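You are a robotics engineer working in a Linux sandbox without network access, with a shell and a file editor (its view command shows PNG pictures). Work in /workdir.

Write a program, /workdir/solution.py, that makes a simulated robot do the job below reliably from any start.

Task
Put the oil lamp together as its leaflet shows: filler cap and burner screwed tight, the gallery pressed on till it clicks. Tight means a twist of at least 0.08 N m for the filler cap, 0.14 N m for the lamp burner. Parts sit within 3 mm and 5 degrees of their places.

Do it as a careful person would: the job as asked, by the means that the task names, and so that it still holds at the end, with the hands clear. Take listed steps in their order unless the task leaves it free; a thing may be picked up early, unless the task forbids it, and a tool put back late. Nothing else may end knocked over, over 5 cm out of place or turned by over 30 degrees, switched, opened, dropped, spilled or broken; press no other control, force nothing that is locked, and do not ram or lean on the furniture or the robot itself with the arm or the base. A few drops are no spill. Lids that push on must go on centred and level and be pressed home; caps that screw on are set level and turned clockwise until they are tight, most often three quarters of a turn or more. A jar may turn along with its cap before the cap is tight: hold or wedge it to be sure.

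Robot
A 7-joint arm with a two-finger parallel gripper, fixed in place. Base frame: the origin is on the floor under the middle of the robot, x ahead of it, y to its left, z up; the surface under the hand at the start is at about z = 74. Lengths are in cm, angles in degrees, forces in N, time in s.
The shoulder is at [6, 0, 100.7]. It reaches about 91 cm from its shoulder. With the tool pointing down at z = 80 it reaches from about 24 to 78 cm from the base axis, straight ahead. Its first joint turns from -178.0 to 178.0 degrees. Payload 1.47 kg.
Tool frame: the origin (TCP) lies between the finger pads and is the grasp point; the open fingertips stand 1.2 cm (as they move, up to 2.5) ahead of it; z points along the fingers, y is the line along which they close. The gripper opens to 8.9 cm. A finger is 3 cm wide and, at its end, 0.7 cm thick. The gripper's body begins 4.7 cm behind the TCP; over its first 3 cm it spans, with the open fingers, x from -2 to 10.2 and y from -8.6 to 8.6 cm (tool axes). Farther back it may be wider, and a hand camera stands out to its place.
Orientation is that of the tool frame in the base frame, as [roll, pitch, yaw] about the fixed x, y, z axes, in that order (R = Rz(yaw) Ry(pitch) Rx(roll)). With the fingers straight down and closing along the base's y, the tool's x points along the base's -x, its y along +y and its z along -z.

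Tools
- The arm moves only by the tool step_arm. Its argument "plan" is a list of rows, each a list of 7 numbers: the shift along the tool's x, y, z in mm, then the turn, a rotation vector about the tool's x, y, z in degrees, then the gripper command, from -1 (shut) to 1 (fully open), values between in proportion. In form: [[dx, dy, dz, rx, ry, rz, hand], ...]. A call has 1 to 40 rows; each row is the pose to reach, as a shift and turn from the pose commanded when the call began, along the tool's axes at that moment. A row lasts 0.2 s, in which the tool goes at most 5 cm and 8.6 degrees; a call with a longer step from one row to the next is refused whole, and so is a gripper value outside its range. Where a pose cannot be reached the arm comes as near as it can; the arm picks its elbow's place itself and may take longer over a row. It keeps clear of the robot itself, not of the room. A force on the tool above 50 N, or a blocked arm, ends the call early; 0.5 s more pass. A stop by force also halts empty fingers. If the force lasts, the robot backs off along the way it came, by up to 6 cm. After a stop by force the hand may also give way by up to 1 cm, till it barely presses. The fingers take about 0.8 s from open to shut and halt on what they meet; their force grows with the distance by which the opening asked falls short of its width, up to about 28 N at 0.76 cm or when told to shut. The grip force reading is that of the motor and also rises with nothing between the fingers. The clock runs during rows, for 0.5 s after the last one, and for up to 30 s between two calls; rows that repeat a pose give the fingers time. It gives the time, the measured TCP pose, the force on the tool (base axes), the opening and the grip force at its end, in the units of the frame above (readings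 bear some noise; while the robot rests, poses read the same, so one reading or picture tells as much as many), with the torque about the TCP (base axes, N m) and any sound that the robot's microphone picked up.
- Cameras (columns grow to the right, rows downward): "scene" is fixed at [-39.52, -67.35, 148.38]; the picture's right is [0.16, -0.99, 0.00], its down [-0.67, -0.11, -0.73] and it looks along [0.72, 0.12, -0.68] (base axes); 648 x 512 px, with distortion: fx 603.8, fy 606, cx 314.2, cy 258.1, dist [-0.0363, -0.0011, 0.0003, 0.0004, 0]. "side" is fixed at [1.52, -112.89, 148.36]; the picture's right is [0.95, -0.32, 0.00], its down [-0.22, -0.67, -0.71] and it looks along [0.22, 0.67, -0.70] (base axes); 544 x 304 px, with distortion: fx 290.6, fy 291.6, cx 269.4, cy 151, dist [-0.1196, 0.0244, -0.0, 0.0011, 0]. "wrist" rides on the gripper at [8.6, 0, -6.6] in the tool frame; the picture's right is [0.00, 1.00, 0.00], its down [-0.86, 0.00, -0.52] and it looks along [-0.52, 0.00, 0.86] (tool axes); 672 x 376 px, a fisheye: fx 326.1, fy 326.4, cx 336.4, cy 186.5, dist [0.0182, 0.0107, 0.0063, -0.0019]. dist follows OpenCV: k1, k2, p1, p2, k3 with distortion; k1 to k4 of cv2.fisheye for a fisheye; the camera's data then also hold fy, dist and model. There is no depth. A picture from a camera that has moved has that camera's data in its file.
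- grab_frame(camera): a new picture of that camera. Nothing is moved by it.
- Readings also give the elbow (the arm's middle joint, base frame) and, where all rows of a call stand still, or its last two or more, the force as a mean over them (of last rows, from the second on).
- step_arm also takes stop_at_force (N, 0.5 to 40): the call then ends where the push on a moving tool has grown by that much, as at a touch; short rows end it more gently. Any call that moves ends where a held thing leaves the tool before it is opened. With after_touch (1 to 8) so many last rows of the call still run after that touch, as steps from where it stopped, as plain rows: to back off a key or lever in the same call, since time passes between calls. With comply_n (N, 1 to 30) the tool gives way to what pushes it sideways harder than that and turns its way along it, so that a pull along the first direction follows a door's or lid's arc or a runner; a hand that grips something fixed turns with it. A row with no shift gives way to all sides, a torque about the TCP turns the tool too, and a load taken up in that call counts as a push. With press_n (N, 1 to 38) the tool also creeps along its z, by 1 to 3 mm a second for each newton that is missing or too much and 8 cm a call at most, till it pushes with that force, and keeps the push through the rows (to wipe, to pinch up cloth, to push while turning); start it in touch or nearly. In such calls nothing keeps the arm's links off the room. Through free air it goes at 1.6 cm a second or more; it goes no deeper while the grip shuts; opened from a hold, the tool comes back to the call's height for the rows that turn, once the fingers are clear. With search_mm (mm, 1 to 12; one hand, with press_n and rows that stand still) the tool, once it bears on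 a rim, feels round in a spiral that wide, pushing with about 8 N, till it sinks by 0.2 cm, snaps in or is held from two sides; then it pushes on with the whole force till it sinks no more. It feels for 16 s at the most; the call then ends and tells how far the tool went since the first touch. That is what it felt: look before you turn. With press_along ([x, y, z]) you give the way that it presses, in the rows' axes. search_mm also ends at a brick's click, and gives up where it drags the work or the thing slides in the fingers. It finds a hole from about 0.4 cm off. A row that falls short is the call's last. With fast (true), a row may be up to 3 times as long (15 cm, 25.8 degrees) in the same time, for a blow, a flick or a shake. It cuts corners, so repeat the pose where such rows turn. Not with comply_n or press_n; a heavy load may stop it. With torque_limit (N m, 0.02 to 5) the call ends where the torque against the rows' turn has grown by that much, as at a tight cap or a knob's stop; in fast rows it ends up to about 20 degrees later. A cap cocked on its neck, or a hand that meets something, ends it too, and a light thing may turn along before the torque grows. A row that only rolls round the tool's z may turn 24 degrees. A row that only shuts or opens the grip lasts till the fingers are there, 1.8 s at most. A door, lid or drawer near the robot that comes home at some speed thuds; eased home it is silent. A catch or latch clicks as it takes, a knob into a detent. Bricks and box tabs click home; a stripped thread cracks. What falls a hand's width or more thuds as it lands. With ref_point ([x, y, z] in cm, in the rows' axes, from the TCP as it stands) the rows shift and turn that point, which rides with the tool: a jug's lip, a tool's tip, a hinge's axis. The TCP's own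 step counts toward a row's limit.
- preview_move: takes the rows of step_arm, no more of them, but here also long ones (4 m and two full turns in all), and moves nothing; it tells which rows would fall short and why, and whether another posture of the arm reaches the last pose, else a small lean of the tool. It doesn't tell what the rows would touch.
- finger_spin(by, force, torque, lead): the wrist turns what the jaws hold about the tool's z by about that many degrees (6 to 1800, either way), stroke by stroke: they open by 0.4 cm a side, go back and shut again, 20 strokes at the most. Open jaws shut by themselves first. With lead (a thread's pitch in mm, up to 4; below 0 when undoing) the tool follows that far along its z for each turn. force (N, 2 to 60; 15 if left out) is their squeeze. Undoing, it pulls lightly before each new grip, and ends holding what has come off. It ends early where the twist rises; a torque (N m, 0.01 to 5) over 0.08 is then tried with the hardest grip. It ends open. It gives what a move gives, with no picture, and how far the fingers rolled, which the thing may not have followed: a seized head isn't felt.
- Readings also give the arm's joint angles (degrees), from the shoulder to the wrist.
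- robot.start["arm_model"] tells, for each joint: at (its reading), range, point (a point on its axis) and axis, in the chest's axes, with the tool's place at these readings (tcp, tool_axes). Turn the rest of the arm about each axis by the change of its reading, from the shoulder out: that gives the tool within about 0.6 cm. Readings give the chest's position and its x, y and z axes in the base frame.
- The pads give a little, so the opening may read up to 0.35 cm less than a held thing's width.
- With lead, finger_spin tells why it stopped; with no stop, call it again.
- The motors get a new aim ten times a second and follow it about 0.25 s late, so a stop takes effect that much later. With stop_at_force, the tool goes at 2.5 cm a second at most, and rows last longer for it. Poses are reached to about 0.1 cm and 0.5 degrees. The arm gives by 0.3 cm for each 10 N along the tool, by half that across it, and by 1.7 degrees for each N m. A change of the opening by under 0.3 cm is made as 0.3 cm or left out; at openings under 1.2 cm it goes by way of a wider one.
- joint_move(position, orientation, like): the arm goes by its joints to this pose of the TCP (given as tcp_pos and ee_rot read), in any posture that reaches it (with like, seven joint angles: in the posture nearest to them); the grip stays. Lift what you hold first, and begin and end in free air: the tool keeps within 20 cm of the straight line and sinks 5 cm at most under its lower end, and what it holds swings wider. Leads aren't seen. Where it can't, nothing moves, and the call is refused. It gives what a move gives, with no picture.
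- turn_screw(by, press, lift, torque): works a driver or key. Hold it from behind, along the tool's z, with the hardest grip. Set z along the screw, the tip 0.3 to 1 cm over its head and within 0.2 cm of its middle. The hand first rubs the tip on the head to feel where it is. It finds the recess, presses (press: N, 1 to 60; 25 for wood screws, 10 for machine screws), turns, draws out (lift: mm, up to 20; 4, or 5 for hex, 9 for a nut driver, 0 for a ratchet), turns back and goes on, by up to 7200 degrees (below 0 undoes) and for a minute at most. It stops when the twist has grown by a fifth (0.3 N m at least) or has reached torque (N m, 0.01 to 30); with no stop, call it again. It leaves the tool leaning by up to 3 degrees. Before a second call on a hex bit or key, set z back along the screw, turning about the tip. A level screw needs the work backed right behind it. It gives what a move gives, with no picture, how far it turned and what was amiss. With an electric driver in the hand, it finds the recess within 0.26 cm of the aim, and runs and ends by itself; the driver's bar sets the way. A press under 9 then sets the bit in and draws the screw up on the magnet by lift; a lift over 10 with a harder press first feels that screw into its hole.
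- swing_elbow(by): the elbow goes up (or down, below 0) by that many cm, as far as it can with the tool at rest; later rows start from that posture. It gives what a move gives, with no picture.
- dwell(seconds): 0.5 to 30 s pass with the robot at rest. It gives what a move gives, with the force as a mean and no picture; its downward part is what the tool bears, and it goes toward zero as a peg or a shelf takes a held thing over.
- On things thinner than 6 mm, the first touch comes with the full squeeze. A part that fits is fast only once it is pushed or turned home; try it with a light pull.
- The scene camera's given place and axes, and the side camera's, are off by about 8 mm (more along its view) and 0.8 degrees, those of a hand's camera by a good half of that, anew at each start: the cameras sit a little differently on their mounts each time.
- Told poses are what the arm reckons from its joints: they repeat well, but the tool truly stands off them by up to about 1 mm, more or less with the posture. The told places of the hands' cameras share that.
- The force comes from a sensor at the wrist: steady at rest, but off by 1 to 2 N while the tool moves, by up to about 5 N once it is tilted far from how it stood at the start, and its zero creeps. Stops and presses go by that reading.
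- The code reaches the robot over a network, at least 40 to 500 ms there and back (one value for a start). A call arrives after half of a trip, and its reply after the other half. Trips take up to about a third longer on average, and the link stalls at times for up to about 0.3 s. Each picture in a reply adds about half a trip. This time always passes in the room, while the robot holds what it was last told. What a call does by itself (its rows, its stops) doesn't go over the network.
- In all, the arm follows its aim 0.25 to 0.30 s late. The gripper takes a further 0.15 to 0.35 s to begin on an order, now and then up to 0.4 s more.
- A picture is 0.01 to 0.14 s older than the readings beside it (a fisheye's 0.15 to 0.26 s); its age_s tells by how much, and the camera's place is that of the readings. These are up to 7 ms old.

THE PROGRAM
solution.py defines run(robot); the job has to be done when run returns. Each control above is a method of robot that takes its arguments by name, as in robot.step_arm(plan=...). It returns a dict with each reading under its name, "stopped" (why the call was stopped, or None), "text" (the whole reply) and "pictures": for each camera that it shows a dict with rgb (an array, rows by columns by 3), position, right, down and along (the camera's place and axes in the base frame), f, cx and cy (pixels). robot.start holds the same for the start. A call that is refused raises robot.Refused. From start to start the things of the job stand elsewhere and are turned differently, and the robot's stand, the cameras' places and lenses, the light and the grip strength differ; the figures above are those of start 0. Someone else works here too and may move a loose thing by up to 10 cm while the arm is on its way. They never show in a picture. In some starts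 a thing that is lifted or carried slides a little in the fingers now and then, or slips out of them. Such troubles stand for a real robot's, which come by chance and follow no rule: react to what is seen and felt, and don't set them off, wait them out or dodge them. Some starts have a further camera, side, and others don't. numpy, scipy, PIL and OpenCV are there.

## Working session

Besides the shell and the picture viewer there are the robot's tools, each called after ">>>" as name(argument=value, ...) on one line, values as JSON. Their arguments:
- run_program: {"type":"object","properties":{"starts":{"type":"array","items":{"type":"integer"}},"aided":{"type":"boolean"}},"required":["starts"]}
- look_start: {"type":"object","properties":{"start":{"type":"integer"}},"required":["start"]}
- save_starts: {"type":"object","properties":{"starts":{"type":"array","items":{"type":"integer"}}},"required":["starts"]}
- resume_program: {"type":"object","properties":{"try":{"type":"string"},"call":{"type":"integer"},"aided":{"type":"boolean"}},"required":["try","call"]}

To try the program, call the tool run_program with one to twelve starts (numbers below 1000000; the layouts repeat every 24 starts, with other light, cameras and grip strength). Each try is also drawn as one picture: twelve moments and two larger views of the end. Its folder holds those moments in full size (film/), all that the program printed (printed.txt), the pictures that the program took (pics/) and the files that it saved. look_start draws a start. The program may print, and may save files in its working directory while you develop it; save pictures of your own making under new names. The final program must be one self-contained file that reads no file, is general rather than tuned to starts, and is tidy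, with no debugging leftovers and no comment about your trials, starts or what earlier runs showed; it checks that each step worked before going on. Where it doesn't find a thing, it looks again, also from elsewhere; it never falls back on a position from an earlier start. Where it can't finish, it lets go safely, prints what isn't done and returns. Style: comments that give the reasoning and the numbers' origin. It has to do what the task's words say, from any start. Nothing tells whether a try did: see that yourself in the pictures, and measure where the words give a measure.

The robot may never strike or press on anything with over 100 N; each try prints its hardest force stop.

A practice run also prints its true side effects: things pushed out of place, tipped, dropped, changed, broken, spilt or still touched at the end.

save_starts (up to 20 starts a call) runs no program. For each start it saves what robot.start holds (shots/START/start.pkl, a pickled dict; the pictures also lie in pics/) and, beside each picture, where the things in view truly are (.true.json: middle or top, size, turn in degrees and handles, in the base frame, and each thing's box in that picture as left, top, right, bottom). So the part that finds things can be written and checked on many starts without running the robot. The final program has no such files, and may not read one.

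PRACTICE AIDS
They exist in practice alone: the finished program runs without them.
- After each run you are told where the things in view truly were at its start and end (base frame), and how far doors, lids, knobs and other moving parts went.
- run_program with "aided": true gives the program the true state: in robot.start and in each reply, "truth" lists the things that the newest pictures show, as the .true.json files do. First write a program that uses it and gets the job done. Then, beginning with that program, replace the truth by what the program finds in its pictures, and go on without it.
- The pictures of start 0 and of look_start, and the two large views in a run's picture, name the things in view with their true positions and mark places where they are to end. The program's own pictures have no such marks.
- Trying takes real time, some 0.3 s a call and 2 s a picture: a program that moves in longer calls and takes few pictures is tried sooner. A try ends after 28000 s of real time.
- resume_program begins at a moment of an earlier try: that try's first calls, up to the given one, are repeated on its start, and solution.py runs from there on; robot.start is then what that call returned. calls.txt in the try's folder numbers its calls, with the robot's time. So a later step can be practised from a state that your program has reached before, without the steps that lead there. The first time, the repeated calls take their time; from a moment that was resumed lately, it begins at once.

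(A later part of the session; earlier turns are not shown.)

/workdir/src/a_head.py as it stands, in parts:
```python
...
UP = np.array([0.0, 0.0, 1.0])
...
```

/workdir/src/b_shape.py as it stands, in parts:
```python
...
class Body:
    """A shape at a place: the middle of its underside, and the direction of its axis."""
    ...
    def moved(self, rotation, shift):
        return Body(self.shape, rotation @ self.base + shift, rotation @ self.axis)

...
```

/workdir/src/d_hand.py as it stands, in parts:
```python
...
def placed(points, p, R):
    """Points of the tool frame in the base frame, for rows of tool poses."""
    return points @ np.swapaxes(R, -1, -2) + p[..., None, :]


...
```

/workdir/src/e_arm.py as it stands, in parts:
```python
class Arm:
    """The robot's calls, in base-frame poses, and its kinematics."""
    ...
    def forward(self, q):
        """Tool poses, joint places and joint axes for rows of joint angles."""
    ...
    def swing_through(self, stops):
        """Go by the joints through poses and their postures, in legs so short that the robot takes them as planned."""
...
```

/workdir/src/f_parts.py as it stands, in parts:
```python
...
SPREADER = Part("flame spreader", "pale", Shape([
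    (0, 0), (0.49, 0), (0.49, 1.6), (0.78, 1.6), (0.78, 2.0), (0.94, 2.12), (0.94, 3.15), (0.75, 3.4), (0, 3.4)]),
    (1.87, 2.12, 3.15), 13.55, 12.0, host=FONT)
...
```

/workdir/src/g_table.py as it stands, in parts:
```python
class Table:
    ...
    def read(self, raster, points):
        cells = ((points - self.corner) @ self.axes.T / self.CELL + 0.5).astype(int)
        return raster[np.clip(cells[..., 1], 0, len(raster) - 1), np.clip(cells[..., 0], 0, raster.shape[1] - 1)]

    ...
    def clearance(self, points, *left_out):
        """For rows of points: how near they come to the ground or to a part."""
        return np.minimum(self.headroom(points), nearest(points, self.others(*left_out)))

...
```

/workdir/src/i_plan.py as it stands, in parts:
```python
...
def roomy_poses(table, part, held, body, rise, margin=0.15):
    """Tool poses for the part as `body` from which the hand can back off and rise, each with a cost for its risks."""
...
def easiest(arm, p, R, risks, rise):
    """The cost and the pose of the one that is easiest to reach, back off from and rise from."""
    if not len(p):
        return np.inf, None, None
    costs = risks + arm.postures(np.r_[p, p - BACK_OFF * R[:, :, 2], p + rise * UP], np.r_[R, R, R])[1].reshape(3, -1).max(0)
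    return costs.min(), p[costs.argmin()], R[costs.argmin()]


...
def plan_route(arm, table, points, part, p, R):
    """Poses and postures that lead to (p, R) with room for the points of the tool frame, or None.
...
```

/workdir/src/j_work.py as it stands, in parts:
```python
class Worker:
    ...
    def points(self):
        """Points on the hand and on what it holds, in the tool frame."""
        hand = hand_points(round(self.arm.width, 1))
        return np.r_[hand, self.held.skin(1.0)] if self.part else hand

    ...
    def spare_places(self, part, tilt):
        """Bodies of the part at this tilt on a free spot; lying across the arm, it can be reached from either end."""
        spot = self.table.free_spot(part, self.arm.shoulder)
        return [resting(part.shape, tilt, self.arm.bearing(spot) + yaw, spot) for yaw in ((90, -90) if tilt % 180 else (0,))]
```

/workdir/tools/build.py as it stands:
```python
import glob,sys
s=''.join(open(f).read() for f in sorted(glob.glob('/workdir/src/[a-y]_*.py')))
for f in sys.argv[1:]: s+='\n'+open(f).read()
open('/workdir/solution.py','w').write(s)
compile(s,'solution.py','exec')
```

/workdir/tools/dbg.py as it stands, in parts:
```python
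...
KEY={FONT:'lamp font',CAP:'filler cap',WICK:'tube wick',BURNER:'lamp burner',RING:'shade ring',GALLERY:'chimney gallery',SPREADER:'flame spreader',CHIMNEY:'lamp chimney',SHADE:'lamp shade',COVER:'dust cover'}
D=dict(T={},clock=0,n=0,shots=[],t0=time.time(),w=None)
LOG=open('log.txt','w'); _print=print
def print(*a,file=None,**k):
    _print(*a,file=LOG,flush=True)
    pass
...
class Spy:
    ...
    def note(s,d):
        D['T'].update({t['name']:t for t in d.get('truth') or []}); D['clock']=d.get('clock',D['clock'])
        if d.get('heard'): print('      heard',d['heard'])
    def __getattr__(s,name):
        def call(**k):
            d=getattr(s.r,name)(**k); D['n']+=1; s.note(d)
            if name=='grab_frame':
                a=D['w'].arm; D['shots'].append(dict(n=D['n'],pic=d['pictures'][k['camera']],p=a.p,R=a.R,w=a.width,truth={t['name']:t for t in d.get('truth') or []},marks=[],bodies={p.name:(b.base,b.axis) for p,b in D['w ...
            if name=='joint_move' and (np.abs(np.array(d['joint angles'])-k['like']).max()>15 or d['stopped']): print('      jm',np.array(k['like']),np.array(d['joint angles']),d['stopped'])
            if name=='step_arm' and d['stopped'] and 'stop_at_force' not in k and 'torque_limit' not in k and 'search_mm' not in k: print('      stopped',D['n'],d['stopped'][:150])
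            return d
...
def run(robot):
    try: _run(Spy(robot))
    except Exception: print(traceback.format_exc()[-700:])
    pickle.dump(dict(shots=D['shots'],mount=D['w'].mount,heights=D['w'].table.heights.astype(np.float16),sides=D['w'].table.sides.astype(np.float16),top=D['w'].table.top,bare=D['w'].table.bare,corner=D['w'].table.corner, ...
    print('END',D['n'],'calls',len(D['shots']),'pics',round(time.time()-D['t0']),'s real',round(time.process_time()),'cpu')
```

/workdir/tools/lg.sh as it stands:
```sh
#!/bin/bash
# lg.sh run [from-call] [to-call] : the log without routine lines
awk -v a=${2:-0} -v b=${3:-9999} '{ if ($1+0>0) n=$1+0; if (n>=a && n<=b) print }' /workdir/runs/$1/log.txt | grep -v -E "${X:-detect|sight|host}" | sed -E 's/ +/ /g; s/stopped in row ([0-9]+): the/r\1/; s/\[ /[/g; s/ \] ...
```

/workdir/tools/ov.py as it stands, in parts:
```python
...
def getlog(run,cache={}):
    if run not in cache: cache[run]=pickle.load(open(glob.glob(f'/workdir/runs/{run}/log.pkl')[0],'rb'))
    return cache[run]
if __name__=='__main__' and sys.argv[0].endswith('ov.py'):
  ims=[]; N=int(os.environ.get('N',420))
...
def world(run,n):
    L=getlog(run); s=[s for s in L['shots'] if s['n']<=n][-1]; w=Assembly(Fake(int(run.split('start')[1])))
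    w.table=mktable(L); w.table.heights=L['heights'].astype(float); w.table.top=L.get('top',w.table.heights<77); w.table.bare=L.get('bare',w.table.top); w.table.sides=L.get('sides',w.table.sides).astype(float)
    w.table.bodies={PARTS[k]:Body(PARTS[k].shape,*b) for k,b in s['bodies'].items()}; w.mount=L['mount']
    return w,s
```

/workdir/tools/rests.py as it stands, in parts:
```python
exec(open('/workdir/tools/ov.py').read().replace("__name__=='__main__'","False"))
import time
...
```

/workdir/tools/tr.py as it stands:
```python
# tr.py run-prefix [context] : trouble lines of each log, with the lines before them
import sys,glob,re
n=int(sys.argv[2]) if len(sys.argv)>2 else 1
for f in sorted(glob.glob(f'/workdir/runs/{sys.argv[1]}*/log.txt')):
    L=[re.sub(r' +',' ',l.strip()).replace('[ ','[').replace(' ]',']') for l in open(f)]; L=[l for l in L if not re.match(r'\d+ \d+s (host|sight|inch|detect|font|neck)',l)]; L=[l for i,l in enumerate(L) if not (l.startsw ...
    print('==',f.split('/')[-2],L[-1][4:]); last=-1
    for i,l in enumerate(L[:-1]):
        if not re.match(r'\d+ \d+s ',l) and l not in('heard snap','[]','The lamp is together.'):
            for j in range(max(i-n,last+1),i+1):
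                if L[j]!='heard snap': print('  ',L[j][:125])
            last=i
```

>>> run_program(starts=[124,129,121,122,123,126,130,132,133,135,136,139], aided=true)

```text
start 124: the program ran to its end; ended at 675 s after 353 calls; force stops 5, the hardest at 196 N; side effects: none; picture: runs/038_start124/film.png
truly, at the start (base frame, cm): lamp font middle [39.6, -51.0, 80.8], turned -47.0 degrees; tube wick middle [59.3, -29.9, 77.0], turned 53.0 degrees; shade ring middle [74.2, -33.5, 75.9], turned -104.0 degrees; flame spreader middle [60.2, -43.6, 75.8], turned -10.0 degrees; lamp chimney middle [20.3, -61.5, 82.2], turned 38.0 degrees; lamp shade middle [27.5, -78.0, 79.5], turned -133.0 degrees; dust cover middle [16.2, -68.2, 76.4], turned -36.0 degrees; filler cap middle [58.9, -21.4, 75.9], turned -42.0 degrees; lamp burner middle [51.6, -34.0, 77.3], turned -137.0 degrees; chimney gallery middle [58.0, -38.6, 76.5], turned -129.0 degrees
truly, at the end (base frame, cm): lamp font middle [28.1, -48.4, 80.3], turned -101.0 degrees; tube wick middle [23.2, -47.3, 80.4], turned 68.0 degrees; shade ring middle [20.2, -46.6, 80.8], turned -103.0 degrees; flame spreader middle [24.5, -36.7, 74.8], turned 125.0 degrees; lamp chimney middle [20.3, -61.5, 82.2], turned 38.0 degrees; lamp shade middle [27.5, -78.0, 79.5], turned -133.0 degrees; dust cover middle [16.2, -68.2, 76.4], turned -36.0 degrees; filler cap middle [25.4, -50.5, 84.2], turned -102.0 degrees; lamp burner middle [24.0, -47.4, 80.4], turned -105.0 degrees; chimney gallery middle [17.4, -48.9, 76.6], turned 64.0 degrees; shade board middle [24.3, -72.9, 74.5], turned -126.0 degrees; burner board middle [62.5, -35.3, 75.3], turned -137.0 degrees

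start 129: the program ran to its end; ended at 921 s after 459 calls; force stops 0; side effects: none; picture: runs/038_start129/film.png
truly, at the start (base frame, cm): lamp font middle [69.1, -15.1, 80.8], turned 6.0 degrees; tube wick middle [57.8, 9.1, 77.0], turned 145.0 degrees; shade ring middle [67.7, 23.5, 75.9], turned -16.0 degrees; flame spreader middle [56.1, 23.4, 75.8], turned 6.0 degrees; lamp chimney middle [59.6, -53.0, 82.2], turned -119.0 degrees; lamp shade middle [70.5, -34.0, 79.5], turned -173.0 degrees; dust cover middle [51.6, -39.9, 76.4], turned 99.0 degrees; filler cap middle [76.7, 6.8, 75.9], turned 117.0 degrees; lamp burner middle [56.5, 0.2, 77.3], turned -171.0 degrees; chimney gallery middle [53.3, 17.3, 76.5], turned -39.0 degrees
truly, at the end (base frame, cm): lamp font middle [69.1, -15.1, 80.8], turned 6.0 degrees; tube wick middle [69.2, -15.1, 85.8], turned 125.0 degrees; shade ring middle [69.1, -15.2, 85.1], turned -91.0 degrees; flame spreader middle [69.2, -15.2, 87.7], turned 122.0 degrees; lamp chimney middle [69.2, -15.1, 93.3], turned -83.0 degrees; lamp shade middle [69.1, -15.4, 89.6], turned -161.0 degrees; dust cover middle [69.3, -15.1, 101.2], turned 124.0 degrees; filler cap middle [73.8, -14.7, 83.1], turned 101.0 degrees; lamp burner middle [69.1, -15.1, 85.0], turned -179.0 degrees; chimney gallery middle [69.1, -15.1, 86.1], turned -91.0 degrees; burner board middle [64.7, 9.4, 75.3], turned -93.0 degrees

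start 121: the program ran to its end; ended at 793 s after 473 calls; force stops 0; side effects: none; picture: runs/038_start121/film.png
truly, at the start (base frame, cm): lamp font middle [65.9, -4.7, 80.8], turned -162.0 degrees; tube wick middle [73.4, 13.8, 77.0], turned 68.0 degrees; shade ring middle [71.1, 29.6, 75.9], turned 86.0 degrees; flame spreader middle [51.7, 22.6, 76.7], turned 163.0 degrees; lamp chimney middle [51.3, -37.4, 82.2], turned 69.0 degrees; lamp shade middle [71.3, -25.5, 79.5], turned -20.0 degrees; dust cover middle [67.2, -42.6, 76.4], turned 97.0 degrees; filler cap middle [57.5, 26.0, 75.9], turned 156.0 degrees; lamp burner middle [51.8, 33.6, 77.3], turned 118.0 degrees; chimney gallery middle [64.7, 14.2, 76.5], turned -81.0 degrees; shade board middle [63.7, -32.2, 74.5], turned -93.0 degrees
truly, at the end (base frame, cm): lamp font middle [65.8, -4.7, 80.8], turned -162.0 degrees; tube wick middle [65.7, -4.7, 85.8], turned 45.0 degrees; shade ring middle [65.8, -4.6, 85.1], turned 83.0 degrees; flame spreader middle [65.8, -4.7, 87.7], turned 135.0 degrees; lamp chimney middle [65.8, -4.7, 93.3], turned 112.0 degrees; lamp shade middle [65.9, -4.6, 89.6], turned 6.0 degrees; dust cover middle [65.9, -4.7, 101.2], turned 126.0 degrees; filler cap middle [61.3, -6.1, 83.1], turned 144.0 degrees; lamp burner middle [65.8, -4.7, 85.0], turned 66.0 degrees; chimney gallery middle [65.8, -4.7, 86.1], turned -80.0 degrees

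start 122: the program ran to its end; ended at 748 s after 444 calls; force stops 0; side effects: none; picture: runs/038_start122/film.png
truly, at the start (base frame, cm): lamp font middle [71.1, -4.7, 80.8], turned -84.0 degrees; tube wick middle [54.4, 28.9, 77.0], turned 65.0 degrees; shade ring middle [65.9, 33.2, 75.9], turned 16.0 degrees; flame spreader middle [72.7, 13.3, 76.7], turned 23.0 degrees; lamp chimney middle [53.0, -38.7, 82.2], turned -109.0 degrees; lamp shade middle [55.7, -22.5, 79.5], turned 102.0 degrees; dust cover middle [63.8, -38.0, 76.4], turned -69.0 degrees; filler cap middle [64.6, 21.2, 75.9], turned -168.0 degrees; lamp burner middle [50.5, 16.5, 77.1], turned 128.0 degrees; chimney gallery middle [77.3, 19.5, 76.5], turned 83.0 degrees
truly, at the end (base frame, cm): lamp font middle [71.2, -4.8, 80.8], turned -85.0 degrees; tube wick middle [71.2, -4.8, 85.8], turned 35.0 degrees; shade ring middle [71.2, -4.8, 85.1], turned -11.0 degrees; flame spreader middle [71.1, -4.8, 87.7], turned 1.0 degrees; lamp chimney middle [71.2, -4.8, 93.3], turned -63.0 degrees; lamp shade middle [71.3, -4.8, 89.6], turned 20.0 degrees; dust cover middle [71.3, -4.8, 101.2], turned -30.0 degrees; filler cap middle [71.5, -9.5, 83.1], turned 99.0 degrees; lamp burner middle [71.2, -4.8, 85.0], turned 41.0 degrees; chimney gallery middle [71.2, -4.8, 86.1], turned 41.0 degrees; burner board middle [64.4, 19.8, 75.3], turned -87.0 degrees

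start 123: the program ran to its end; ended at 750 s after 450 calls; force stops 0; side effects: none; picture: runs/038_start123/film.png
truly, at the start (base frame, cm): lamp font middle [45.3, -52.1, 80.8], turned -36.0 degrees; tube wick middle [56.8, -23.8, 77.0], turned 16.0 degrees; shade ring middle [72.5, -24.9, 75.9], turned -57.0 degrees; flame spreader middle [64.2, -39.1, 76.7], turned -47.0 degrees; lamp chimney middle [8.0, -67.5, 82.2], turned 33.0 degrees; lamp shade middle [27.1, -73.0, 79.5], turned -136.0 degrees; dust cover middle [17.5, -57.4, 76.4], turned -103.0 degrees; filler cap middle [63.0, -17.2, 75.9], turned 166.0 degrees; lamp burner middle [48.1, -27.5, 77.3], turned -24.0 degrees; chimney gallery middle [58.6, -37.9, 76.5], turned -35.0 degrees
truly, at the end (base frame, cm): lamp font middle [43.3, -49.3, 80.8], turned -36.0 degrees; tube wick middle [43.3, -49.3, 85.8], turned -10.0 degrees; shade ring middle [43.3, -49.3, 85.1], turned -113.0 degrees; flame spreader middle [43.3, -49.3, 87.7], turned -67.0 degrees; lamp chimney middle [43.3, -49.4, 93.3], turned 61.0 degrees; lamp shade middle [43.3, -49.3, 89.5], turned -128.0 degrees; dust cover middle [43.3, -49.4, 101.2], turned -92.0 degrees; filler cap middle [47.1, -52.1, 83.1], turned 158.0 degrees; lamp burner middle [43.3, -49.3, 85.0], turned -33.0 degrees; chimney gallery middle [43.3, -49.3, 86.1], turned -55.0 degrees

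start 126: the program ran to its end; ended at 793 s after 480 calls; force stops 0; side effects: none; picture: runs/038_start126/film.png
truly, at the start (base frame, cm): lamp font middle [65.7, -19.0, 80.8], turned 75.0 degrees; tube wick middle [66.6, 3.3, 77.0], turned -95.0 degrees; shade ring middle [70.1, 19.1, 75.8], turned 128.0 degrees; flame spreader middle [72.6, -2.3, 76.7], turned -7.0 degrees; lamp chimney middle [54.1, -58.1, 82.2], turned -23.0 degrees; lamp shade middle [70.1, -52.2, 79.5], turned 24.0 degrees; dust cover middle [53.8, -49.6, 76.4], turned -111.0 degrees; filler cap middle [70.7, 4.5, 75.9], turned -177.0 degrees; lamp burner middle [53.1, 18.0, 77.1], turned 70.0 degrees; chimney gallery middle [53.5, 0.8, 76.5], turned -126.0 degrees; burner board middle [65.2, 4.3, 75.3], turned -90.0 degrees
truly, at the end (base frame, cm): lamp font middle [65.6, -19.0, 80.8], turned 76.0 degrees; tube wick middle [65.7, -18.9, 85.8], turned -108.0 degrees; shade ring middle [65.7, -18.9, 85.1], turned 80.0 degrees; flame spreader middle [65.6, -19.0, 87.7], turned -43.0 degrees; lamp chimney middle [65.6, -18.9, 93.3], turned 7.0 degrees; lamp shade middle [65.6, -18.9, 89.5], turned 43.0 degrees; dust cover middle [65.6, -18.9, 101.2], turned -83.0 degrees; lamp burner middle [65.6, -19.0, 85.0], turned -40.0 degrees; chimney gallery middle [65.6, -19.0, 86.1], turned -151.0 degrees; burner board middle [65.2, 4.3, 75.3], turned -90.0 degrees

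start 130: the program ran to its end; ended at 672 s after 394 calls; force stops 0; side effects: none; picture: runs/038_start130/film.png
truly, at the start (base frame, cm): lamp font middle [66.7, -2.2, 80.8], turned -88.0 degrees; tube wick middle [77.0, 12.1, 77.0], turned 27.0 degrees; shade ring middle [69.0, 25.5, 75.9], turned -90.0 degrees; flame spreader middle [58.1, 32.3, 76.7], turned 8.0 degrees; lamp chimney middle [56.5, -38.2, 82.2], turned 22.0 degrees; lamp shade middle [58.1, -22.0, 79.5], turned 121.0 degrees; dust cover middle [70.7, -35.5, 76.4], turned 173.0 degrees; filler cap middle [54.3, 33.2, 75.9], turned -1.0 degrees; lamp burner middle [52.9, 14.0, 77.3], turned 75.0 degrees; chimney gallery middle [56.1, 22.7, 76.5], turned 135.0 degrees; burner board middle [64.5, 20.0, 75.3], turned -90.0 degrees
truly, at the end (base frame, cm): lamp font middle [66.7, -2.3, 80.8], turned -89.0 degrees; tube wick middle [66.7, -2.4, 85.8], turned 2.0 degrees; shade ring middle [66.8, -2.3, 85.1], turned -108.0 degrees; flame spreader middle [66.6, -2.3, 87.7], turned -32.0 degrees; lamp chimney middle [66.8, -2.3, 93.3], turned 62.0 degrees; lamp shade middle [66.8, -2.3, 89.6], turned 146.0 degrees; dust cover middle [66.9, -2.3, 101.2], turned -158.0 degrees; filler cap middle [66.8, -7.0, 83.1], turned -65.0 degrees; lamp burner middle [66.7, -2.3, 85.0], turned 60.0 degrees; chimney gallery middle [66.7, -2.3, 86.1], turned 116.0 degrees; burner board middle [64.5, 20.0, 75.3], turned -90.0 degrees

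start 132: the program ran to its end; ended at 790 s after 426 calls; force stops 0; side effects: none; picture: runs/038_start132/film.png
truly, at the start (base frame, cm): lamp font middle [68.3, -21.5, 80.8], turned -81.0 degrees; tube wick middle [52.9, 11.5, 77.0], turned -87.0 degrees; shade ring middle [73.0, 14.7, 75.9], turned 7.0 degrees; flame spreader middle [57.2, 13.8, 76.7], turned -62.0 degrees; lamp chimney middle [54.2, -57.5, 82.2], turned 98.0 degrees; lamp shade middle [67.1, -46.1, 79.5], turned 174.0 degrees; dust cover middle [54.6, -47.1, 76.4], turned -51.0 degrees; filler cap middle [61.7, 16.7, 75.9], turned -79.0 degrees; lamp burner middle [52.7, 2.7, 77.3], turned 83.0 degrees; chimney gallery middle [66.4, -0.8, 76.5], turned 42.0 degrees; burner board middle [64.5, 5.9, 75.3], turned -90.0 degrees
truly, at the end (base frame, cm): lamp font middle [68.2, -21.5, 80.8], turned -82.0 degrees; tube wick middle [52.9, 11.5, 77.0], turned -87.0 degrees; shade ring middle [73.0, 14.7, 75.9], turned 7.0 degrees; flame spreader middle [55.1, 7.0, 75.8], turned -30.0 degrees; lamp chimney middle [54.2, -57.5, 82.2], turned 98.0 degrees; lamp shade middle [67.1, -46.1, 79.5], turned 174.0 degrees; dust cover middle [54.6, -47.1, 76.4], turned -51.0 degrees; filler cap middle [68.2, -29.0, 75.1], turned 112.0 degrees; lamp burner middle [52.7, 2.7, 77.3], turned 83.0 degrees; chimney gallery middle [66.4, -0.8, 76.5], turned 42.0 degrees; shade board middle [60.4, -48.0, 74.5], turned -102.0 degrees; oil lamp leaflet middle [90.1, -52.4, 87.3], turned -85.0 degrees; burner board middle [64.5, 5.9, 75.3], turned -90.0 degrees; treat puzzle leaflet middle [91.9, 5.0, 87.3], turned -90.0 degrees

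start 133: the program ran to its end; ended at 1173 s after 593 calls; force stops 0; side effects: none; picture: runs/038_start133/film.png
truly, at the start (base frame, cm): lamp font middle [34.2, -55.5, 80.8], turned -22.0 degrees; tube wick middle [57.6, -23.2, 77.0], turned -152.0 degrees; shade ring middle [64.6, -36.6, 75.9], turned -118.0 degrees; flame spreader middle [49.5, -29.8, 76.7], turned -58.0 degrees; lamp chimney middle [0.7, -76.0, 82.2], turned 63.0 degrees; lamp shade middle [23.8, -80.6, 79.5], turned 134.0 degrees; dust cover middle [11.0, -64.1, 76.4], turned -52.0 degrees; filler cap middle [55.0, -27.5, 75.9], turned -108.0 degrees; lamp burner middle [40.4, -31.7, 77.1], turned -81.0 degrees; chimney gallery middle [50.0, -43.2, 76.5], turned 26.0 degrees
truly, at the end (base frame, cm): lamp font middle [34.3, -55.4, 80.8], turned -21.0 degrees; tube wick middle [34.3, -55.4, 85.8], turned 161.0 degrees; shade ring middle [34.2, -55.5, 85.1], turned -153.0 degrees; flame spreader middle [49.5, -29.8, 76.7], turned -58.0 degrees; lamp chimney middle [0.7, -76.0, 82.2], turned 63.0 degrees; lamp shade middle [23.8, -80.6, 79.5], turned 134.0 degrees; dust cover middle [11.0, -64.1, 76.4], turned -52.0 degrees; filler cap middle [38.6, -57.1, 83.1], turned -156.0 degrees; lamp burner middle [34.3, -55.4, 85.0], turned -173.0 degrees; chimney gallery middle [17.0, -43.8, 75.5], turned 166.0 degrees; shade board middle [17.1, -73.9, 74.5], turned -137.0 degrees; burner board middle [54.2, -37.3, 75.3], turned -131.0 degrees

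start 135: the program ran to its end; ended at 659 s after 385 calls; force stops 0; side effects: none; picture: runs/038_start135/film.png
truly, at the start (base frame, cm): lamp font middle [42.9, -57.0, 80.8], turned 123.0 degrees; tube wick middle [47.2, -26.8, 77.0], turned 144.0 degrees; shade ring middle [64.4, -33.0, 75.9], turned -131.0 degrees; flame spreader middle [53.9, -24.3, 76.7], turned -107.0 degrees; lamp chimney middle [9.8, -76.5, 82.2], turned -126.0 degrees; lamp shade middle [27.5, -73.4, 79.5], turned 49.0 degrees; dust cover middle [17.0, -57.1, 76.4], turned 125.0 degrees; filler cap middle [60.3, -18.3, 75.9], turned 0.0 degrees; lamp burner middle [43.9, -33.8, 77.3], turned -4.0 degrees; chimney gallery middle [55.0, -42.7, 76.5], turned 82.0 degrees
truly, at the end (base frame, cm): lamp font middle [42.8, -57.0, 80.8], turned 123.0 degrees; tube wick middle [42.9, -57.0, 85.8], turned 124.0 degrees; shade ring middle [42.9, -57.0, 85.1], turned -161.0 degrees; flame spreader middle [42.8, -57.0, 87.7], turned -138.0 degrees; lamp chimney middle [42.8, -56.9, 93.3], turned -102.0 degrees; lamp shade middle [42.9, -57.0, 89.5], turned 66.0 degrees; dust cover middle [42.8, -56.9, 101.2], turned 147.0 degrees; filler cap middle [40.3, -53.1, 83.1], turned -37.0 degrees; lamp burner middle [42.8, -57.0, 85.0], turned -54.0 degrees; chimney gallery middle [42.8, -57.0, 86.1], turned 65.0 degrees; burner board middle [57.4, -34.2, 75.3], turned -131.0 degrees

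start 136: the program ran to its end; ended at 744 s after 360 calls; force stops 0; side effects: none; picture: runs/038_start136/film.png
truly, at the start (base frame, cm): lamp font middle [45.3, -49.3, 80.8], turned -48.0 degrees; tube wick middle [62.9, -21.3, 77.0], turned 172.0 degrees; shade ring middle [73.3, -28.8, 75.9], turned 39.0 degrees; flame spreader middle [45.3, -30.6, 76.7], turned 79.0 degrees; lamp chimney middle [13.1, -69.4, 82.2], turned 131.0 degrees; lamp shade middle [27.5, -62.1, 79.5], turned -58.0 degrees; dust cover middle [10.1, -62.8, 76.4], turned -78.0 degrees; filler cap middle [55.1, -34.5, 75.9], turned -44.0 degrees; lamp burner middle [54.0, -24.0, 77.3], turned 32.0 degrees; chimney gallery middle [63.4, -37.4, 76.5], turned -20.0 degrees
truly, at the end (base frame, cm): lamp font middle [45.3, -49.3, 80.8], turned -48.0 degrees; tube wick middle [45.3, -49.2, 85.8], turned 129.0 degrees; shade ring middle [45.4, -49.3, 85.1], turned -24.0 degrees; flame spreader middle [45.3, -49.3, 87.7], turned 72.0 degrees; lamp chimney middle [45.3, -49.3, 93.3], turned 167.0 degrees; lamp shade middle [45.4, -49.3, 89.6], turned -31.0 degrees; dust cover middle [45.4, -49.4, 101.2], turned -35.0 degrees; lamp burner middle [45.3, -49.3, 85.0], turned -12.0 degrees; chimney gallery middle [45.3, -49.3, 86.1], turned -35.0 degrees; burner board middle [59.1, -31.6, 75.3], turned -134.0 degrees

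start 139: the program ran to its end; ended at 767 s after 428 calls; force stops 0; side effects: none; picture: runs/038_start139/film.png
truly, at the start (base frame, cm): lamp font middle [64.4, -15.0, 80.8], turned 120.0 degrees; tube wick middle [57.2, 13.2, 77.0], turned 21.0 degrees; shade ring middle [69.4, 22.7, 75.9], turned -67.0 degrees; flame spreader middle [75.5, 8.6, 76.7], turned 149.0 degrees; lamp chimney middle [65.7, -35.0, 82.2], turned -96.0 degrees; lamp shade middle [68.4, -49.7, 79.5], turned 135.0 degrees; dust cover middle [51.5, -42.4, 76.4], turned -152.0 degrees; filler cap middle [53.1, 17.5, 75.9], turned -171.0 degrees; lamp burner middle [52.2, 3.2, 77.3], turned -88.0 degrees; chimney gallery middle [63.9, 1.3, 76.5], turned -90.0 degrees; shade board middle [60.7, -42.0, 74.5], turned -86.0 degrees
truly, at the end (base frame, cm): lamp font middle [64.4, -14.9, 80.8], turned 120.0 degrees; tube wick middle [64.5, -14.9, 85.8], turned -10.0 degrees; shade ring middle [64.5, -15.0, 85.1], turned -55.0 degrees; flame spreader middle [64.5, -14.9, 87.7], turned 103.0 degrees; lamp chimney middle [64.5, -15.0, 93.3], turned -81.0 degrees; lamp shade middle [64.5, -14.9, 89.5], turned 161.0 degrees; dust cover middle [64.5, -15.0, 101.2], turned -116.0 degrees; filler cap middle [62.1, -10.9, 83.0], turned 138.0 degrees; lamp burner middle [64.4, -14.9, 85.0], turned -107.0 degrees; chimney gallery middle [64.4, -14.9, 86.1], turned -90.0 degrees; burner board middle [63.4, 9.8, 75.3], turned -90.0 degrees
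```

```bash
cd /workdir; python3 tools/tr.py 038 1 | cut -c1-150
```

```text
== 038_start121 473 calls 93 pics 1316 s real 165 cpu
   144 239s held burner e[-0.08 -0.03 -0.04] tilt 1/0 T[-0.08 -0.03 0.04] 0.26 [-0.04 0. -0.] 0.89
   heard thud
   burner: the arm stopped on its way
   283 459s grip gallery 5.08
   stopped 284 stopped in row 5: the held thing left the tool; the commanded pose is now the measured one
   gallery: it slipped out of the fingers
== 038_start122 444 calls 85 pics 1348 s real 169 cpu
   117 195s hover wick e[-4.74 6.01 -0.01] tilt 0/0 0.00
   wick: it is no longer where it was seen
== 038_start123 450 calls 85 pics 1263 s real 148 cpu
== 038_start124 352 calls 58 pics 1001 s real 82 cpu
   320 620s held spreader e[-0.01 0.05 0.09] tilt 75/77 T[0.05 -0.02 -0.09] 0.24 [-0.01 -0. -0.01] 1.87
   flame spreader: the arm stopped on its way
   331 640s held spreader e[-0.16 0.64 -0.38] tilt 29/29 T[-0.5 -0.01 0.57] 0.20 [-0.15 0.02 0.17] 28.70
   heard pop
   flame spreader: the arm stopped on its way
   334 644s held spreader e[-0.11 1.03 -0.71] tilt 17/64 T[-0.93 0.08 0.84] 0.17 [-0.21 -0. -0.08] 24.32
   flame spreader: the arm stopped on its way
   338 650s held spreader e[0.61 1.08 -0.39] tilt 2/48 T[-1. 0.02 0.84] 0.21 [-0.05 0. 0.02] 1.93
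   flame spreader: the arm stopped on its way
   342 657s held spreader e[-0.25 1.03 -1.74] tilt 26/59 T[-0.4 0.04 2.] 0.23 [0.57 0.01 0.96] 27.12
   flame spreader: the arm stopped on its way
   345 662s held spreader e[-0.03 0.3 -2.41] tilt 11/86 T[-0.59 -0.01 2.36] 0.10 [-0.25 -0. 0.4] 11.54
   flame spreader: the arm stopped on its way
   348 667s held spreader e[0.12 -0.1 -2.47] tilt 1/98 T[-0.67 0.03 2.38] 0.12 [-0.08 0.01 -0.03] 1.97
   Not done: flame spreader, chimney, shade, dust cover
== 038_start126 480 calls 88 pics 1346 s real 180 cpu
   343 571s grip chimney 3.80
   stopped 344 stopped in row 5: the held thing left the tool; the commanded pose is now the measured one
   chimney: it slipped out of the fingers
== 038_start129 459 calls 85 pics 1498 s real 184 cpu
== 038_start130 394 calls 69 pics 1286 s real 158 cpu
== 038_start132 426 calls 102 pics 1179 s real 174 cpu
   85 164s sits cap e[0.65 2.74 9.67] tilt 0/90 0.02 [0.01 -0. 1.32] 0.10 3
   filler cap: it doesn't sit in its place
   166 307s inspect cap e[-0.03 -0.03 -0.04] tilt 91/90 0.25
   filler cap: the hand can't get at it
   243 446s inspect cap e[-0.05 -0.04 -0.04] tilt 89/90 0.27
   filler cap: the hand can't get at it
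   303 553s inspect cap e[-0.05 0.04 -0.04] tilt 89/90 0.28
   filler cap: the hand can't get at it
   363 664s inspect cap e[-0.05 -0.01 -0.04] tilt 89/90 0.25
   filler cap: the hand can't get at it
   424 776s inspect cap e[-0.02 -0.04 -0.04] tilt 89/90 0.27
   filler cap: the hand can't get at it
   Not done: filler cap, wick, burner, shade ring, gallery, flame spreader, chimney, shade, dust cover
== 038_start133 593 calls 126 pics 1674 s real 271 cpu
   248 490s held gallery e[-0.03 0. -0.01] tilt 1/0 T[-0.03 0.02 0.] 0.34 [0.03 -0.02 0.01] 0.49
   heard thud
   gallery: it slipped out of the fingers
   314 630s hover gallery e[0.08 0.01 -0.02] tilt 180/180 0.00
   gallery: it is no longer where it was seen
   376 750s hover gallery e[0.08 0.01 -0.02] tilt 180/180 0.00
   gallery: it is no longer where it was seen
   438 872s hover gallery e[0.09 0. -0.02] tilt 180/180 0.00
   gallery: it is no longer where it was seen
   500 996s hover gallery e[0.08 -0. -0.02] tilt 180/180 0.00
   gallery: it is no longer where it was seen
   591 1166s inspect gallery e[1.23 0.09 0.97] tilt 180/0 0.07
   gallery: it is no longer where it was seen
   Not done: gallery, flame spreader, chimney, shade, dust cover
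== 038_start135 385 calls 69 pics 1221 s real 154 cpu
== 038_start136 360 calls 63 pics 1302 s real 153 cpu
== 038_start139 428 calls 81 pics 1334 s real 159 cpu
   215 384s lower ring e[0.06 -0.05 -1.99] tilt 0/2 -1.90 [-0.3 -0.2 0.4] stopped in row 21: the force o
   shade ring: it has gone past its place
```

```bash
cd /workdir; X="detect|sight|host" W=260 tools/lg.sh 038_start124 305 335; sed -n '318,335p' runs/038_start124/calls.txt | cut -c1-330
```

```text
309 598s inspect spreader e[0.03 0.01 0.03] tilt 78/77 0.28
309 598s plan spreader False -20.00 [-0.3 0. 3.88] 57.54
315 612s hover spreader e[0.06 0.06 0.03] tilt 77/77 0.30
318 618s grip spreader 1.83
320 620s held spreader e[-0.01 0.05 0.09] tilt 75/77 T[0.05 -0.02 -0.09] 0.24 [-0.01 -0. -0.01] 1.87
 jm [-69.29 29.54 0.06 104.4 1.88 64.28 4.7] [-67.1 22.2 -2.3 97.1 2.5 79. 4.8] the force on the tool passed its limit at 72 N (the readings are from after the stop); the commanded pose is now the measured one
flame spreader: the arm stopped on its way
331 640s held spreader e[-0.16 0.64 -0.38] tilt 29/29 T[-0.5 -0.01 0.57] 0.20 [-0.15 0.02 0.17] 28.70
 heard pop
 jm [-61.43 18.83 -1.77 113.35 -26.33 61.58 79.59] [-66.2 14.6 -2.6 108.1 -2.7 66.4 25.6] the force on the tool passed its limit at 50 N (the readings are from after the stop); the commanded pose is now the measured one
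flame spreader: the arm stopped on its way
334 644s held spreader e[-0.11 1.03 -0.71] tilt 17/64 T[-0.93 0.08 0.84] 0.17 [-0.21 -0. -0.08] 24.32
 jm [-77.36 27.97 0.54 108.48 17.95 61.16 31.84] [-75. 19.2 -2.6 102. 17. 76.2 35.6] the force on the tool passed its limit at 114 N (the readings are from after the stop); the commanded pose is now the measured one
flame spreader: the arm stopped on its way
318 618.2 s step_arm
319 620.1 s step_arm
320 620.5 s grab_frame
321 624.0 s joint_move
322 625.7 s step_arm
323 627.0 s step_arm
324 628.3 s step_arm
325 629.9 s step_arm
326 631.4 s step_arm
327 633.0 s step_arm
328 636.4 s joint_move
329 637.8 s joint_move
330 639.7 s step_arm
331 640.2 s grab_frame
332 642.5 s joint_move
333 644.4 s step_arm
334 644.9 s grab_frame
335 647.2 s joint_move
```

View /workdir/runs/038_start124/film.png

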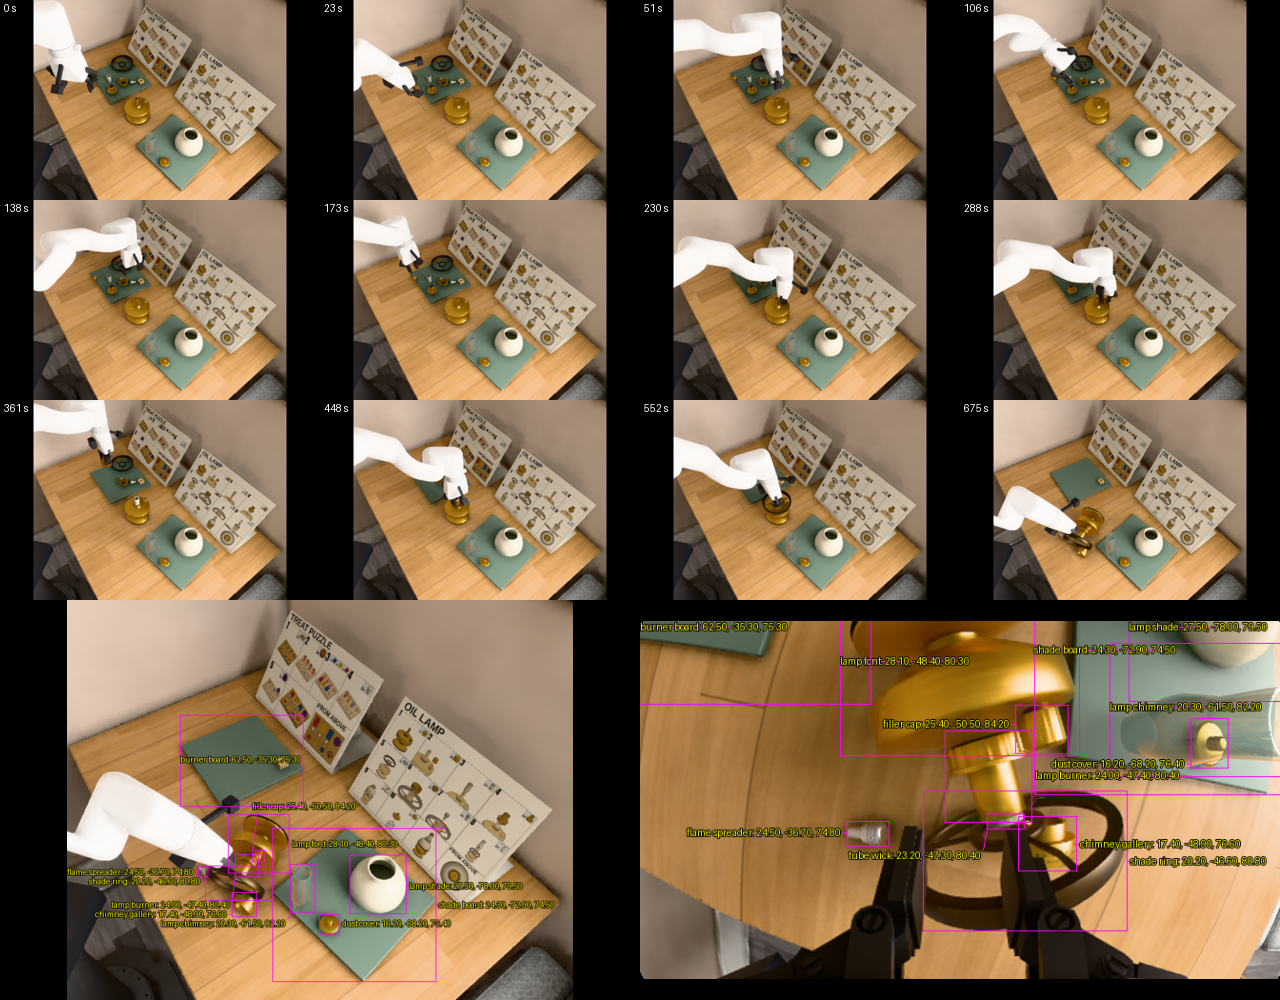

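```bash
cd /workdir; export OMP_NUM_THREADS=1 OPENBLAS_NUM_THREADS=1; ls runs/038_start124; cat > /tmp/t.py <<'EOF'
exec(open('/workdir/tools/ov.py').read().replace("__name__=='__main__'","False"))
w,s=world('038_start124',320); t=w.table; arm=w.arm
arm.p,arm.R,arm.width=s['p'],s['R'],s['w']; q,c=arm.postures(arm.p,arm.R); arm.q=q[0]; print('now',arm.p,arm.q,c, arm.R[:,2])
b=[Body(SPREADER.shape,m[2],m[3]) for m in s['marks'] if m[0]=='held'][0]
w.part=SPREADER; w.held=b.moved(arm.R.T,-arm.R.T@arm.p)
print({p.name:b.base for p,b in t.bodies.items()})
target=w.spare_places(SPREADER,0)[0]; print('target',target.base)
_,p,R=easiest(arm,*roomy_poses(t,SPREADER,w.held,target,2.0,-0.35),2.0)
stops=plan_route(arm,t,w.points(),SPREADER,p+2*UP,R)
for a,b,c in stops: print(a,b[:,2],c)
postures=[arm.q]+[x[2] for x in stops]
for a,b in zip(postures,postures[1:]):
    way=np.linspace(a,b,9); at,axes=arm.forward(way)[:2]
    print(np.c_[at,t.clearance(placed(w.points(),at,axes),SPREADER)].round(1).tolist())
L=getlog('038_start124')
for s in L['shots'][-7:]: print(s['n'],s['p'],s['R'][:,2],s['truth'].get('lamp font',{}).get('centre'))
EOF
python3 /tmp/t.py
```

```text
calls.txt
film
film.png
log.pkl
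log.txt
pics
printed.txt
solution.py
now [ 59.57 -42.36  81.84] [-20.112  49.206  -3.981 102.442  57.888 -35.554 -26.338] [0.403] [ 0.407 -0.736 -0.542]
{'font': array([ 39.635, -51.032,  74.   ]), 'filler neck': array([ 42.897, -54.451,  81.95 ]), 'shade': array([ 27.503, -78.058,  75.   ]), 'shade ring': array([ 39.619, -51.003,  84.12 ]), 'burner': array([ 39.61 , -50.995,  82.67 ]), 'gallery': array([ 39.61 , -50.995,  84.62 ]), 'dust cover': array([ 16.195, -68.31 ,  75.001]), 'wick': array([ 39.65 , -51.031,  83.8  ]), 'chimney': array([ 20.399, -61.509,  75.   ]), 'filler cap': array([ 42.897, -54.451,  82.2  ]), 'flame spreader': array([ 61.058, -45.097,  75.46 ])}
target [ 23.439 -43.712  74.   ]
[ 59.57 -42.36  93.  ] [ 0.407 -0.736 -0.542] [ -36.293   24.573   -0.997  105.156 -102.171   20.133  116.919]
[ 23.83  -45.178  93.   ] [-0.083  0.303 -0.95 ] [-69.343  19.644   0.03   95.835   1.707  82.738   5.241]
[ 23.83  -45.178  79.614] [-0.083  0.303 -0.95 ] [-69.287  29.539   0.059 104.418   1.887  64.266   4.719]
[[59.6, -42.4, 81.8, 4.0], [65.4, -40.5, 84.6, 4.0], [69.2, -37.7, 86.5, 4.0], [70.7, -34.8, 87.4, 4.0], [70.2, -33.0, 87.6, 4.0], [68.2, -32.9, 87.5, 4.0], [65.4, -34.7, 87.9, 4.0], [62.3, -38.1, 89.6, 4.0], [59.6, -42.4, 93.0, 4.0]]
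[[59.6, -42.4, 93.0, 4.0], [54.3, -48.8, 94.8, 4.0], [47.7, -53.4, 95.6, 3.9], [40.6, -55.9, 95.5, 3.9], [34.1, -56.3, 94.7, 3.9], [28.7, -54.8, 93.5, 3.9], [25.2, -52.0, 92.6, 3.9], [23.6, -48.6, 92.2, 4.0], [23.8, -45.2, 93.0, 4.0]]
[[23.8, -45.2, 93.0, 4.0], [23.9, -45.4, 91.3, 4.0], [24.0, -45.5, 89.6, 4.0], [24.0, -45.6, 87.9, 4.0], [24.0, -45.6, 86.2, 4.0], [24.0, -45.6, 84.6, 3.3], [24.0, -45.5, 82.9, 2.9], [23.9, -45.4, 81.2, 2.2], [23.8, -45.2, 79.6, 2.0]]
320 [ 59.57 -42.36  81.84] [ 0.407 -0.736 -0.542] [39.6, -51.0, 80.8]
331 [ 24.1  -45.62  91.95] [-0.084  0.303 -0.949] [26.0, -47.7, 80.5]
334 [ 22.78 -46.17  92.2 ] [-0.107  0.128 -0.986] [25.9, -47.5, 80.5]
338 [ 22.55 -45.82  92.35] [ 0.205  0.327 -0.922] [26.0, -47.5, 80.4]
342 [ 24.13 -46.64  87.48] [-0.055  0.343 -0.938] [27.3, -48.0, 80.4]
345 [ 24.35 -46.47  87.24] [ 0.05  -0.114 -0.992] [27.7, -48.3, 80.4]
348 [ 23.59 -44.55  85.1 ] [ 0.287 -0.163 -0.944] [27.9, -47.8, 80.5]
```

```bash
cd /workdir; python3 - <<'EOF'
s=open('tools/dbg.py').read()
s=s.replace("            d=getattr(s.r,name)(**k); D['n']+=1; s.note(d)\n","""            try: d=getattr(s.r,name)(**k)
            except s.r.Refused as e:
                print('      refused',name,str(e)[:230]); raise
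            D['n']+=1; s.note(d)
            if 'joint angles' in d: D['trace'].append((D['n'],name,d['tcp_pos'],d['ee_rot'],d['joint angles'],k.get('like')))
""").replace("shots=[],","shots=[],trace=[],").replace("dict(shots=D['shots'],","dict(shots=D['shots'],trace=D['trace'],")
open('tools/dbg.py','w').write(s)
open('/tmp/x.py','w').write('''
np.set_printoptions(precision=1,suppress=True,linewidth=200)
def run(robot):
    class S:
        start=robot.start; Refused=robot.Refused
        def __getattr__(s,name):
            def call(**k):
                try: d=getattr(robot,name)(**k)
                except robot.Refused as e:
                    print('refused',np.array(k.get('like')),str(e)[:400]); raise
                font=[t['centre'] for t in d.get('truth') or [] if t['name']=='lamp font']
                print(name,np.array(k.get('like',0)),np.array(d['joint angles']),np.array(d['tcp_pos']),d['stopped'],font); return d
            return call
    arm=Arm(S()); arm.opening=0; print(arm.q,arm.p)
    R0=arm.R
    q1=np.array([-36.293,24.573,-0.997,105.156,-102.171,20.133,116.919]); q2=np.array([-69.343,19.644,0.03,95.835,1.707,82.738,5.241])
    stops=[(arm.forward(q)[0][0],arm.forward(q)[1][0],q) for q in (q1,q2)]
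    arm.swing_through(stops)
    robot.grab_frame(camera="scene")
''')
EOF
python3 tools/build.py /tmp/x.py
```

```text
(no output)
```

>>> resume_program(try="038_start124", call=320, aided=true)

```text
start 124: the program ran to its end; ended at 638 s after 11 calls; force stops 0; side effects: lamp spreader is still touched; picture: runs/039_start124/film.png
truly, at the start (base frame, cm): lamp font middle [39.6, -51.0, 80.8], turned -47.0 degrees; tube wick middle [59.3, -29.9, 77.0], turned 53.0 degrees; shade ring middle [74.2, -33.5, 75.9], turned -104.0 degrees; flame spreader middle [60.2, -43.6, 75.8], turned -10.0 degrees; lamp chimney middle [20.3, -61.5, 82.2], turned 38.0 degrees; lamp shade middle [27.5, -78.0, 79.5], turned -133.0 degrees; dust cover middle [16.2, -68.2, 76.4], turned -36.0 degrees; filler cap middle [58.9, -21.4, 75.9], turned -42.0 degrees; lamp burner middle [51.6, -34.0, 77.3], turned -137.0 degrees; chimney gallery middle [58.0, -38.6, 76.5], turned -129.0 degrees
truly, at the end (base frame, cm): lamp font middle [39.0, -50.8, 80.8], turned -51.0 degrees; tube wick middle [39.0, -50.8, 85.8], turned 21.0 degrees; shade ring middle [39.0, -50.8, 85.1], turned 165.0 degrees; flame spreader middle [23.6, -44.4, 91.4], turned -47.0 degrees; lamp chimney middle [20.3, -61.5, 82.2], turned 38.0 degrees; lamp shade middle [27.5, -78.0, 79.5], turned -133.0 degrees; dust cover middle [16.2, -68.2, 76.4], turned -36.0 degrees; filler cap middle [42.0, -54.4, 83.1], turned -65.0 degrees; lamp burner middle [39.0, -50.8, 85.0], turned -160.0 degrees; chimney gallery middle [39.0, -50.8, 86.1], turned -140.0 degrees; shade board middle [24.3, -72.9, 74.5], turned -126.0 degrees; burner board middle [62.5, -35.3, 75.3], turned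 -137.0 degrees
[-16.3  49.4  -8.9 103.3  56.9 -33.4 -22.4] [ 59.6 -42.4  81.8]
joint_move [-26.3  37.   -4.9 104.2 -22.6  -6.6  47.3] [-26.2  36.9  -4.6 104.5 -19.8  -6.5  44.5] [ 69.5 -33.2  86.7] None [[39.6, -51.0, 80.8]]
refused [ -36.3   24.6   -1.   105.2 -102.2   20.1  116.9] it found no way there; nothing moved
step_arm 0 [-23.6  34.9  -7.1 106.  -19.5  -3.3  45.2] [ 68.5 -32.9  86.7] None [[39.6, -51.0, 80.8]]
step_arm 0 [-19.5  32.9 -12.2 107.9 -19.9  -0.9  46.2] [ 66.8 -33.5  87. ] None [[39.6, -51.0, 80.8]]
step_arm 0 [-10.2  32.4 -23.8 110.2 -21.2  -0.8  50.7] [ 65.  -34.8  87.5] None [[39.6, -51.0, 80.8]]
step_arm 0 [ -0.9  33.4 -36.3 112.2 -22.4  -2.2  54.8] [ 63.  -37.   88.6] None [[39.6, -51.0, 80.8]]
step_arm 0 [  9.2  37.5 -50.3 114.2 -21.7  -5.8  58.8] [ 61.2 -39.4  90.4] None [[39.6, -51.0, 80.8]]
step_arm 0 [ 15.5  43.3 -61.4 115.7 -18.6 -11.1  61.4] [ 59.5 -42.5  93. ] None [[39.6, -51.0, 80.8]]
joint_move [-69.3  19.6   0.   95.8   1.7  82.7   5.2] [-67.5  19.6  -2.1  95.8   2.3  82.8   4.7] [ 23.8 -45.1  93. ] None [[39.0, -50.8, 80.8]]
dwell 0 [-67.4  19.6  -2.2  95.9   2.3  82.7   4.8] [ 23.8 -45.2  93. ] None [[39.0, -50.8, 80.8]]
```

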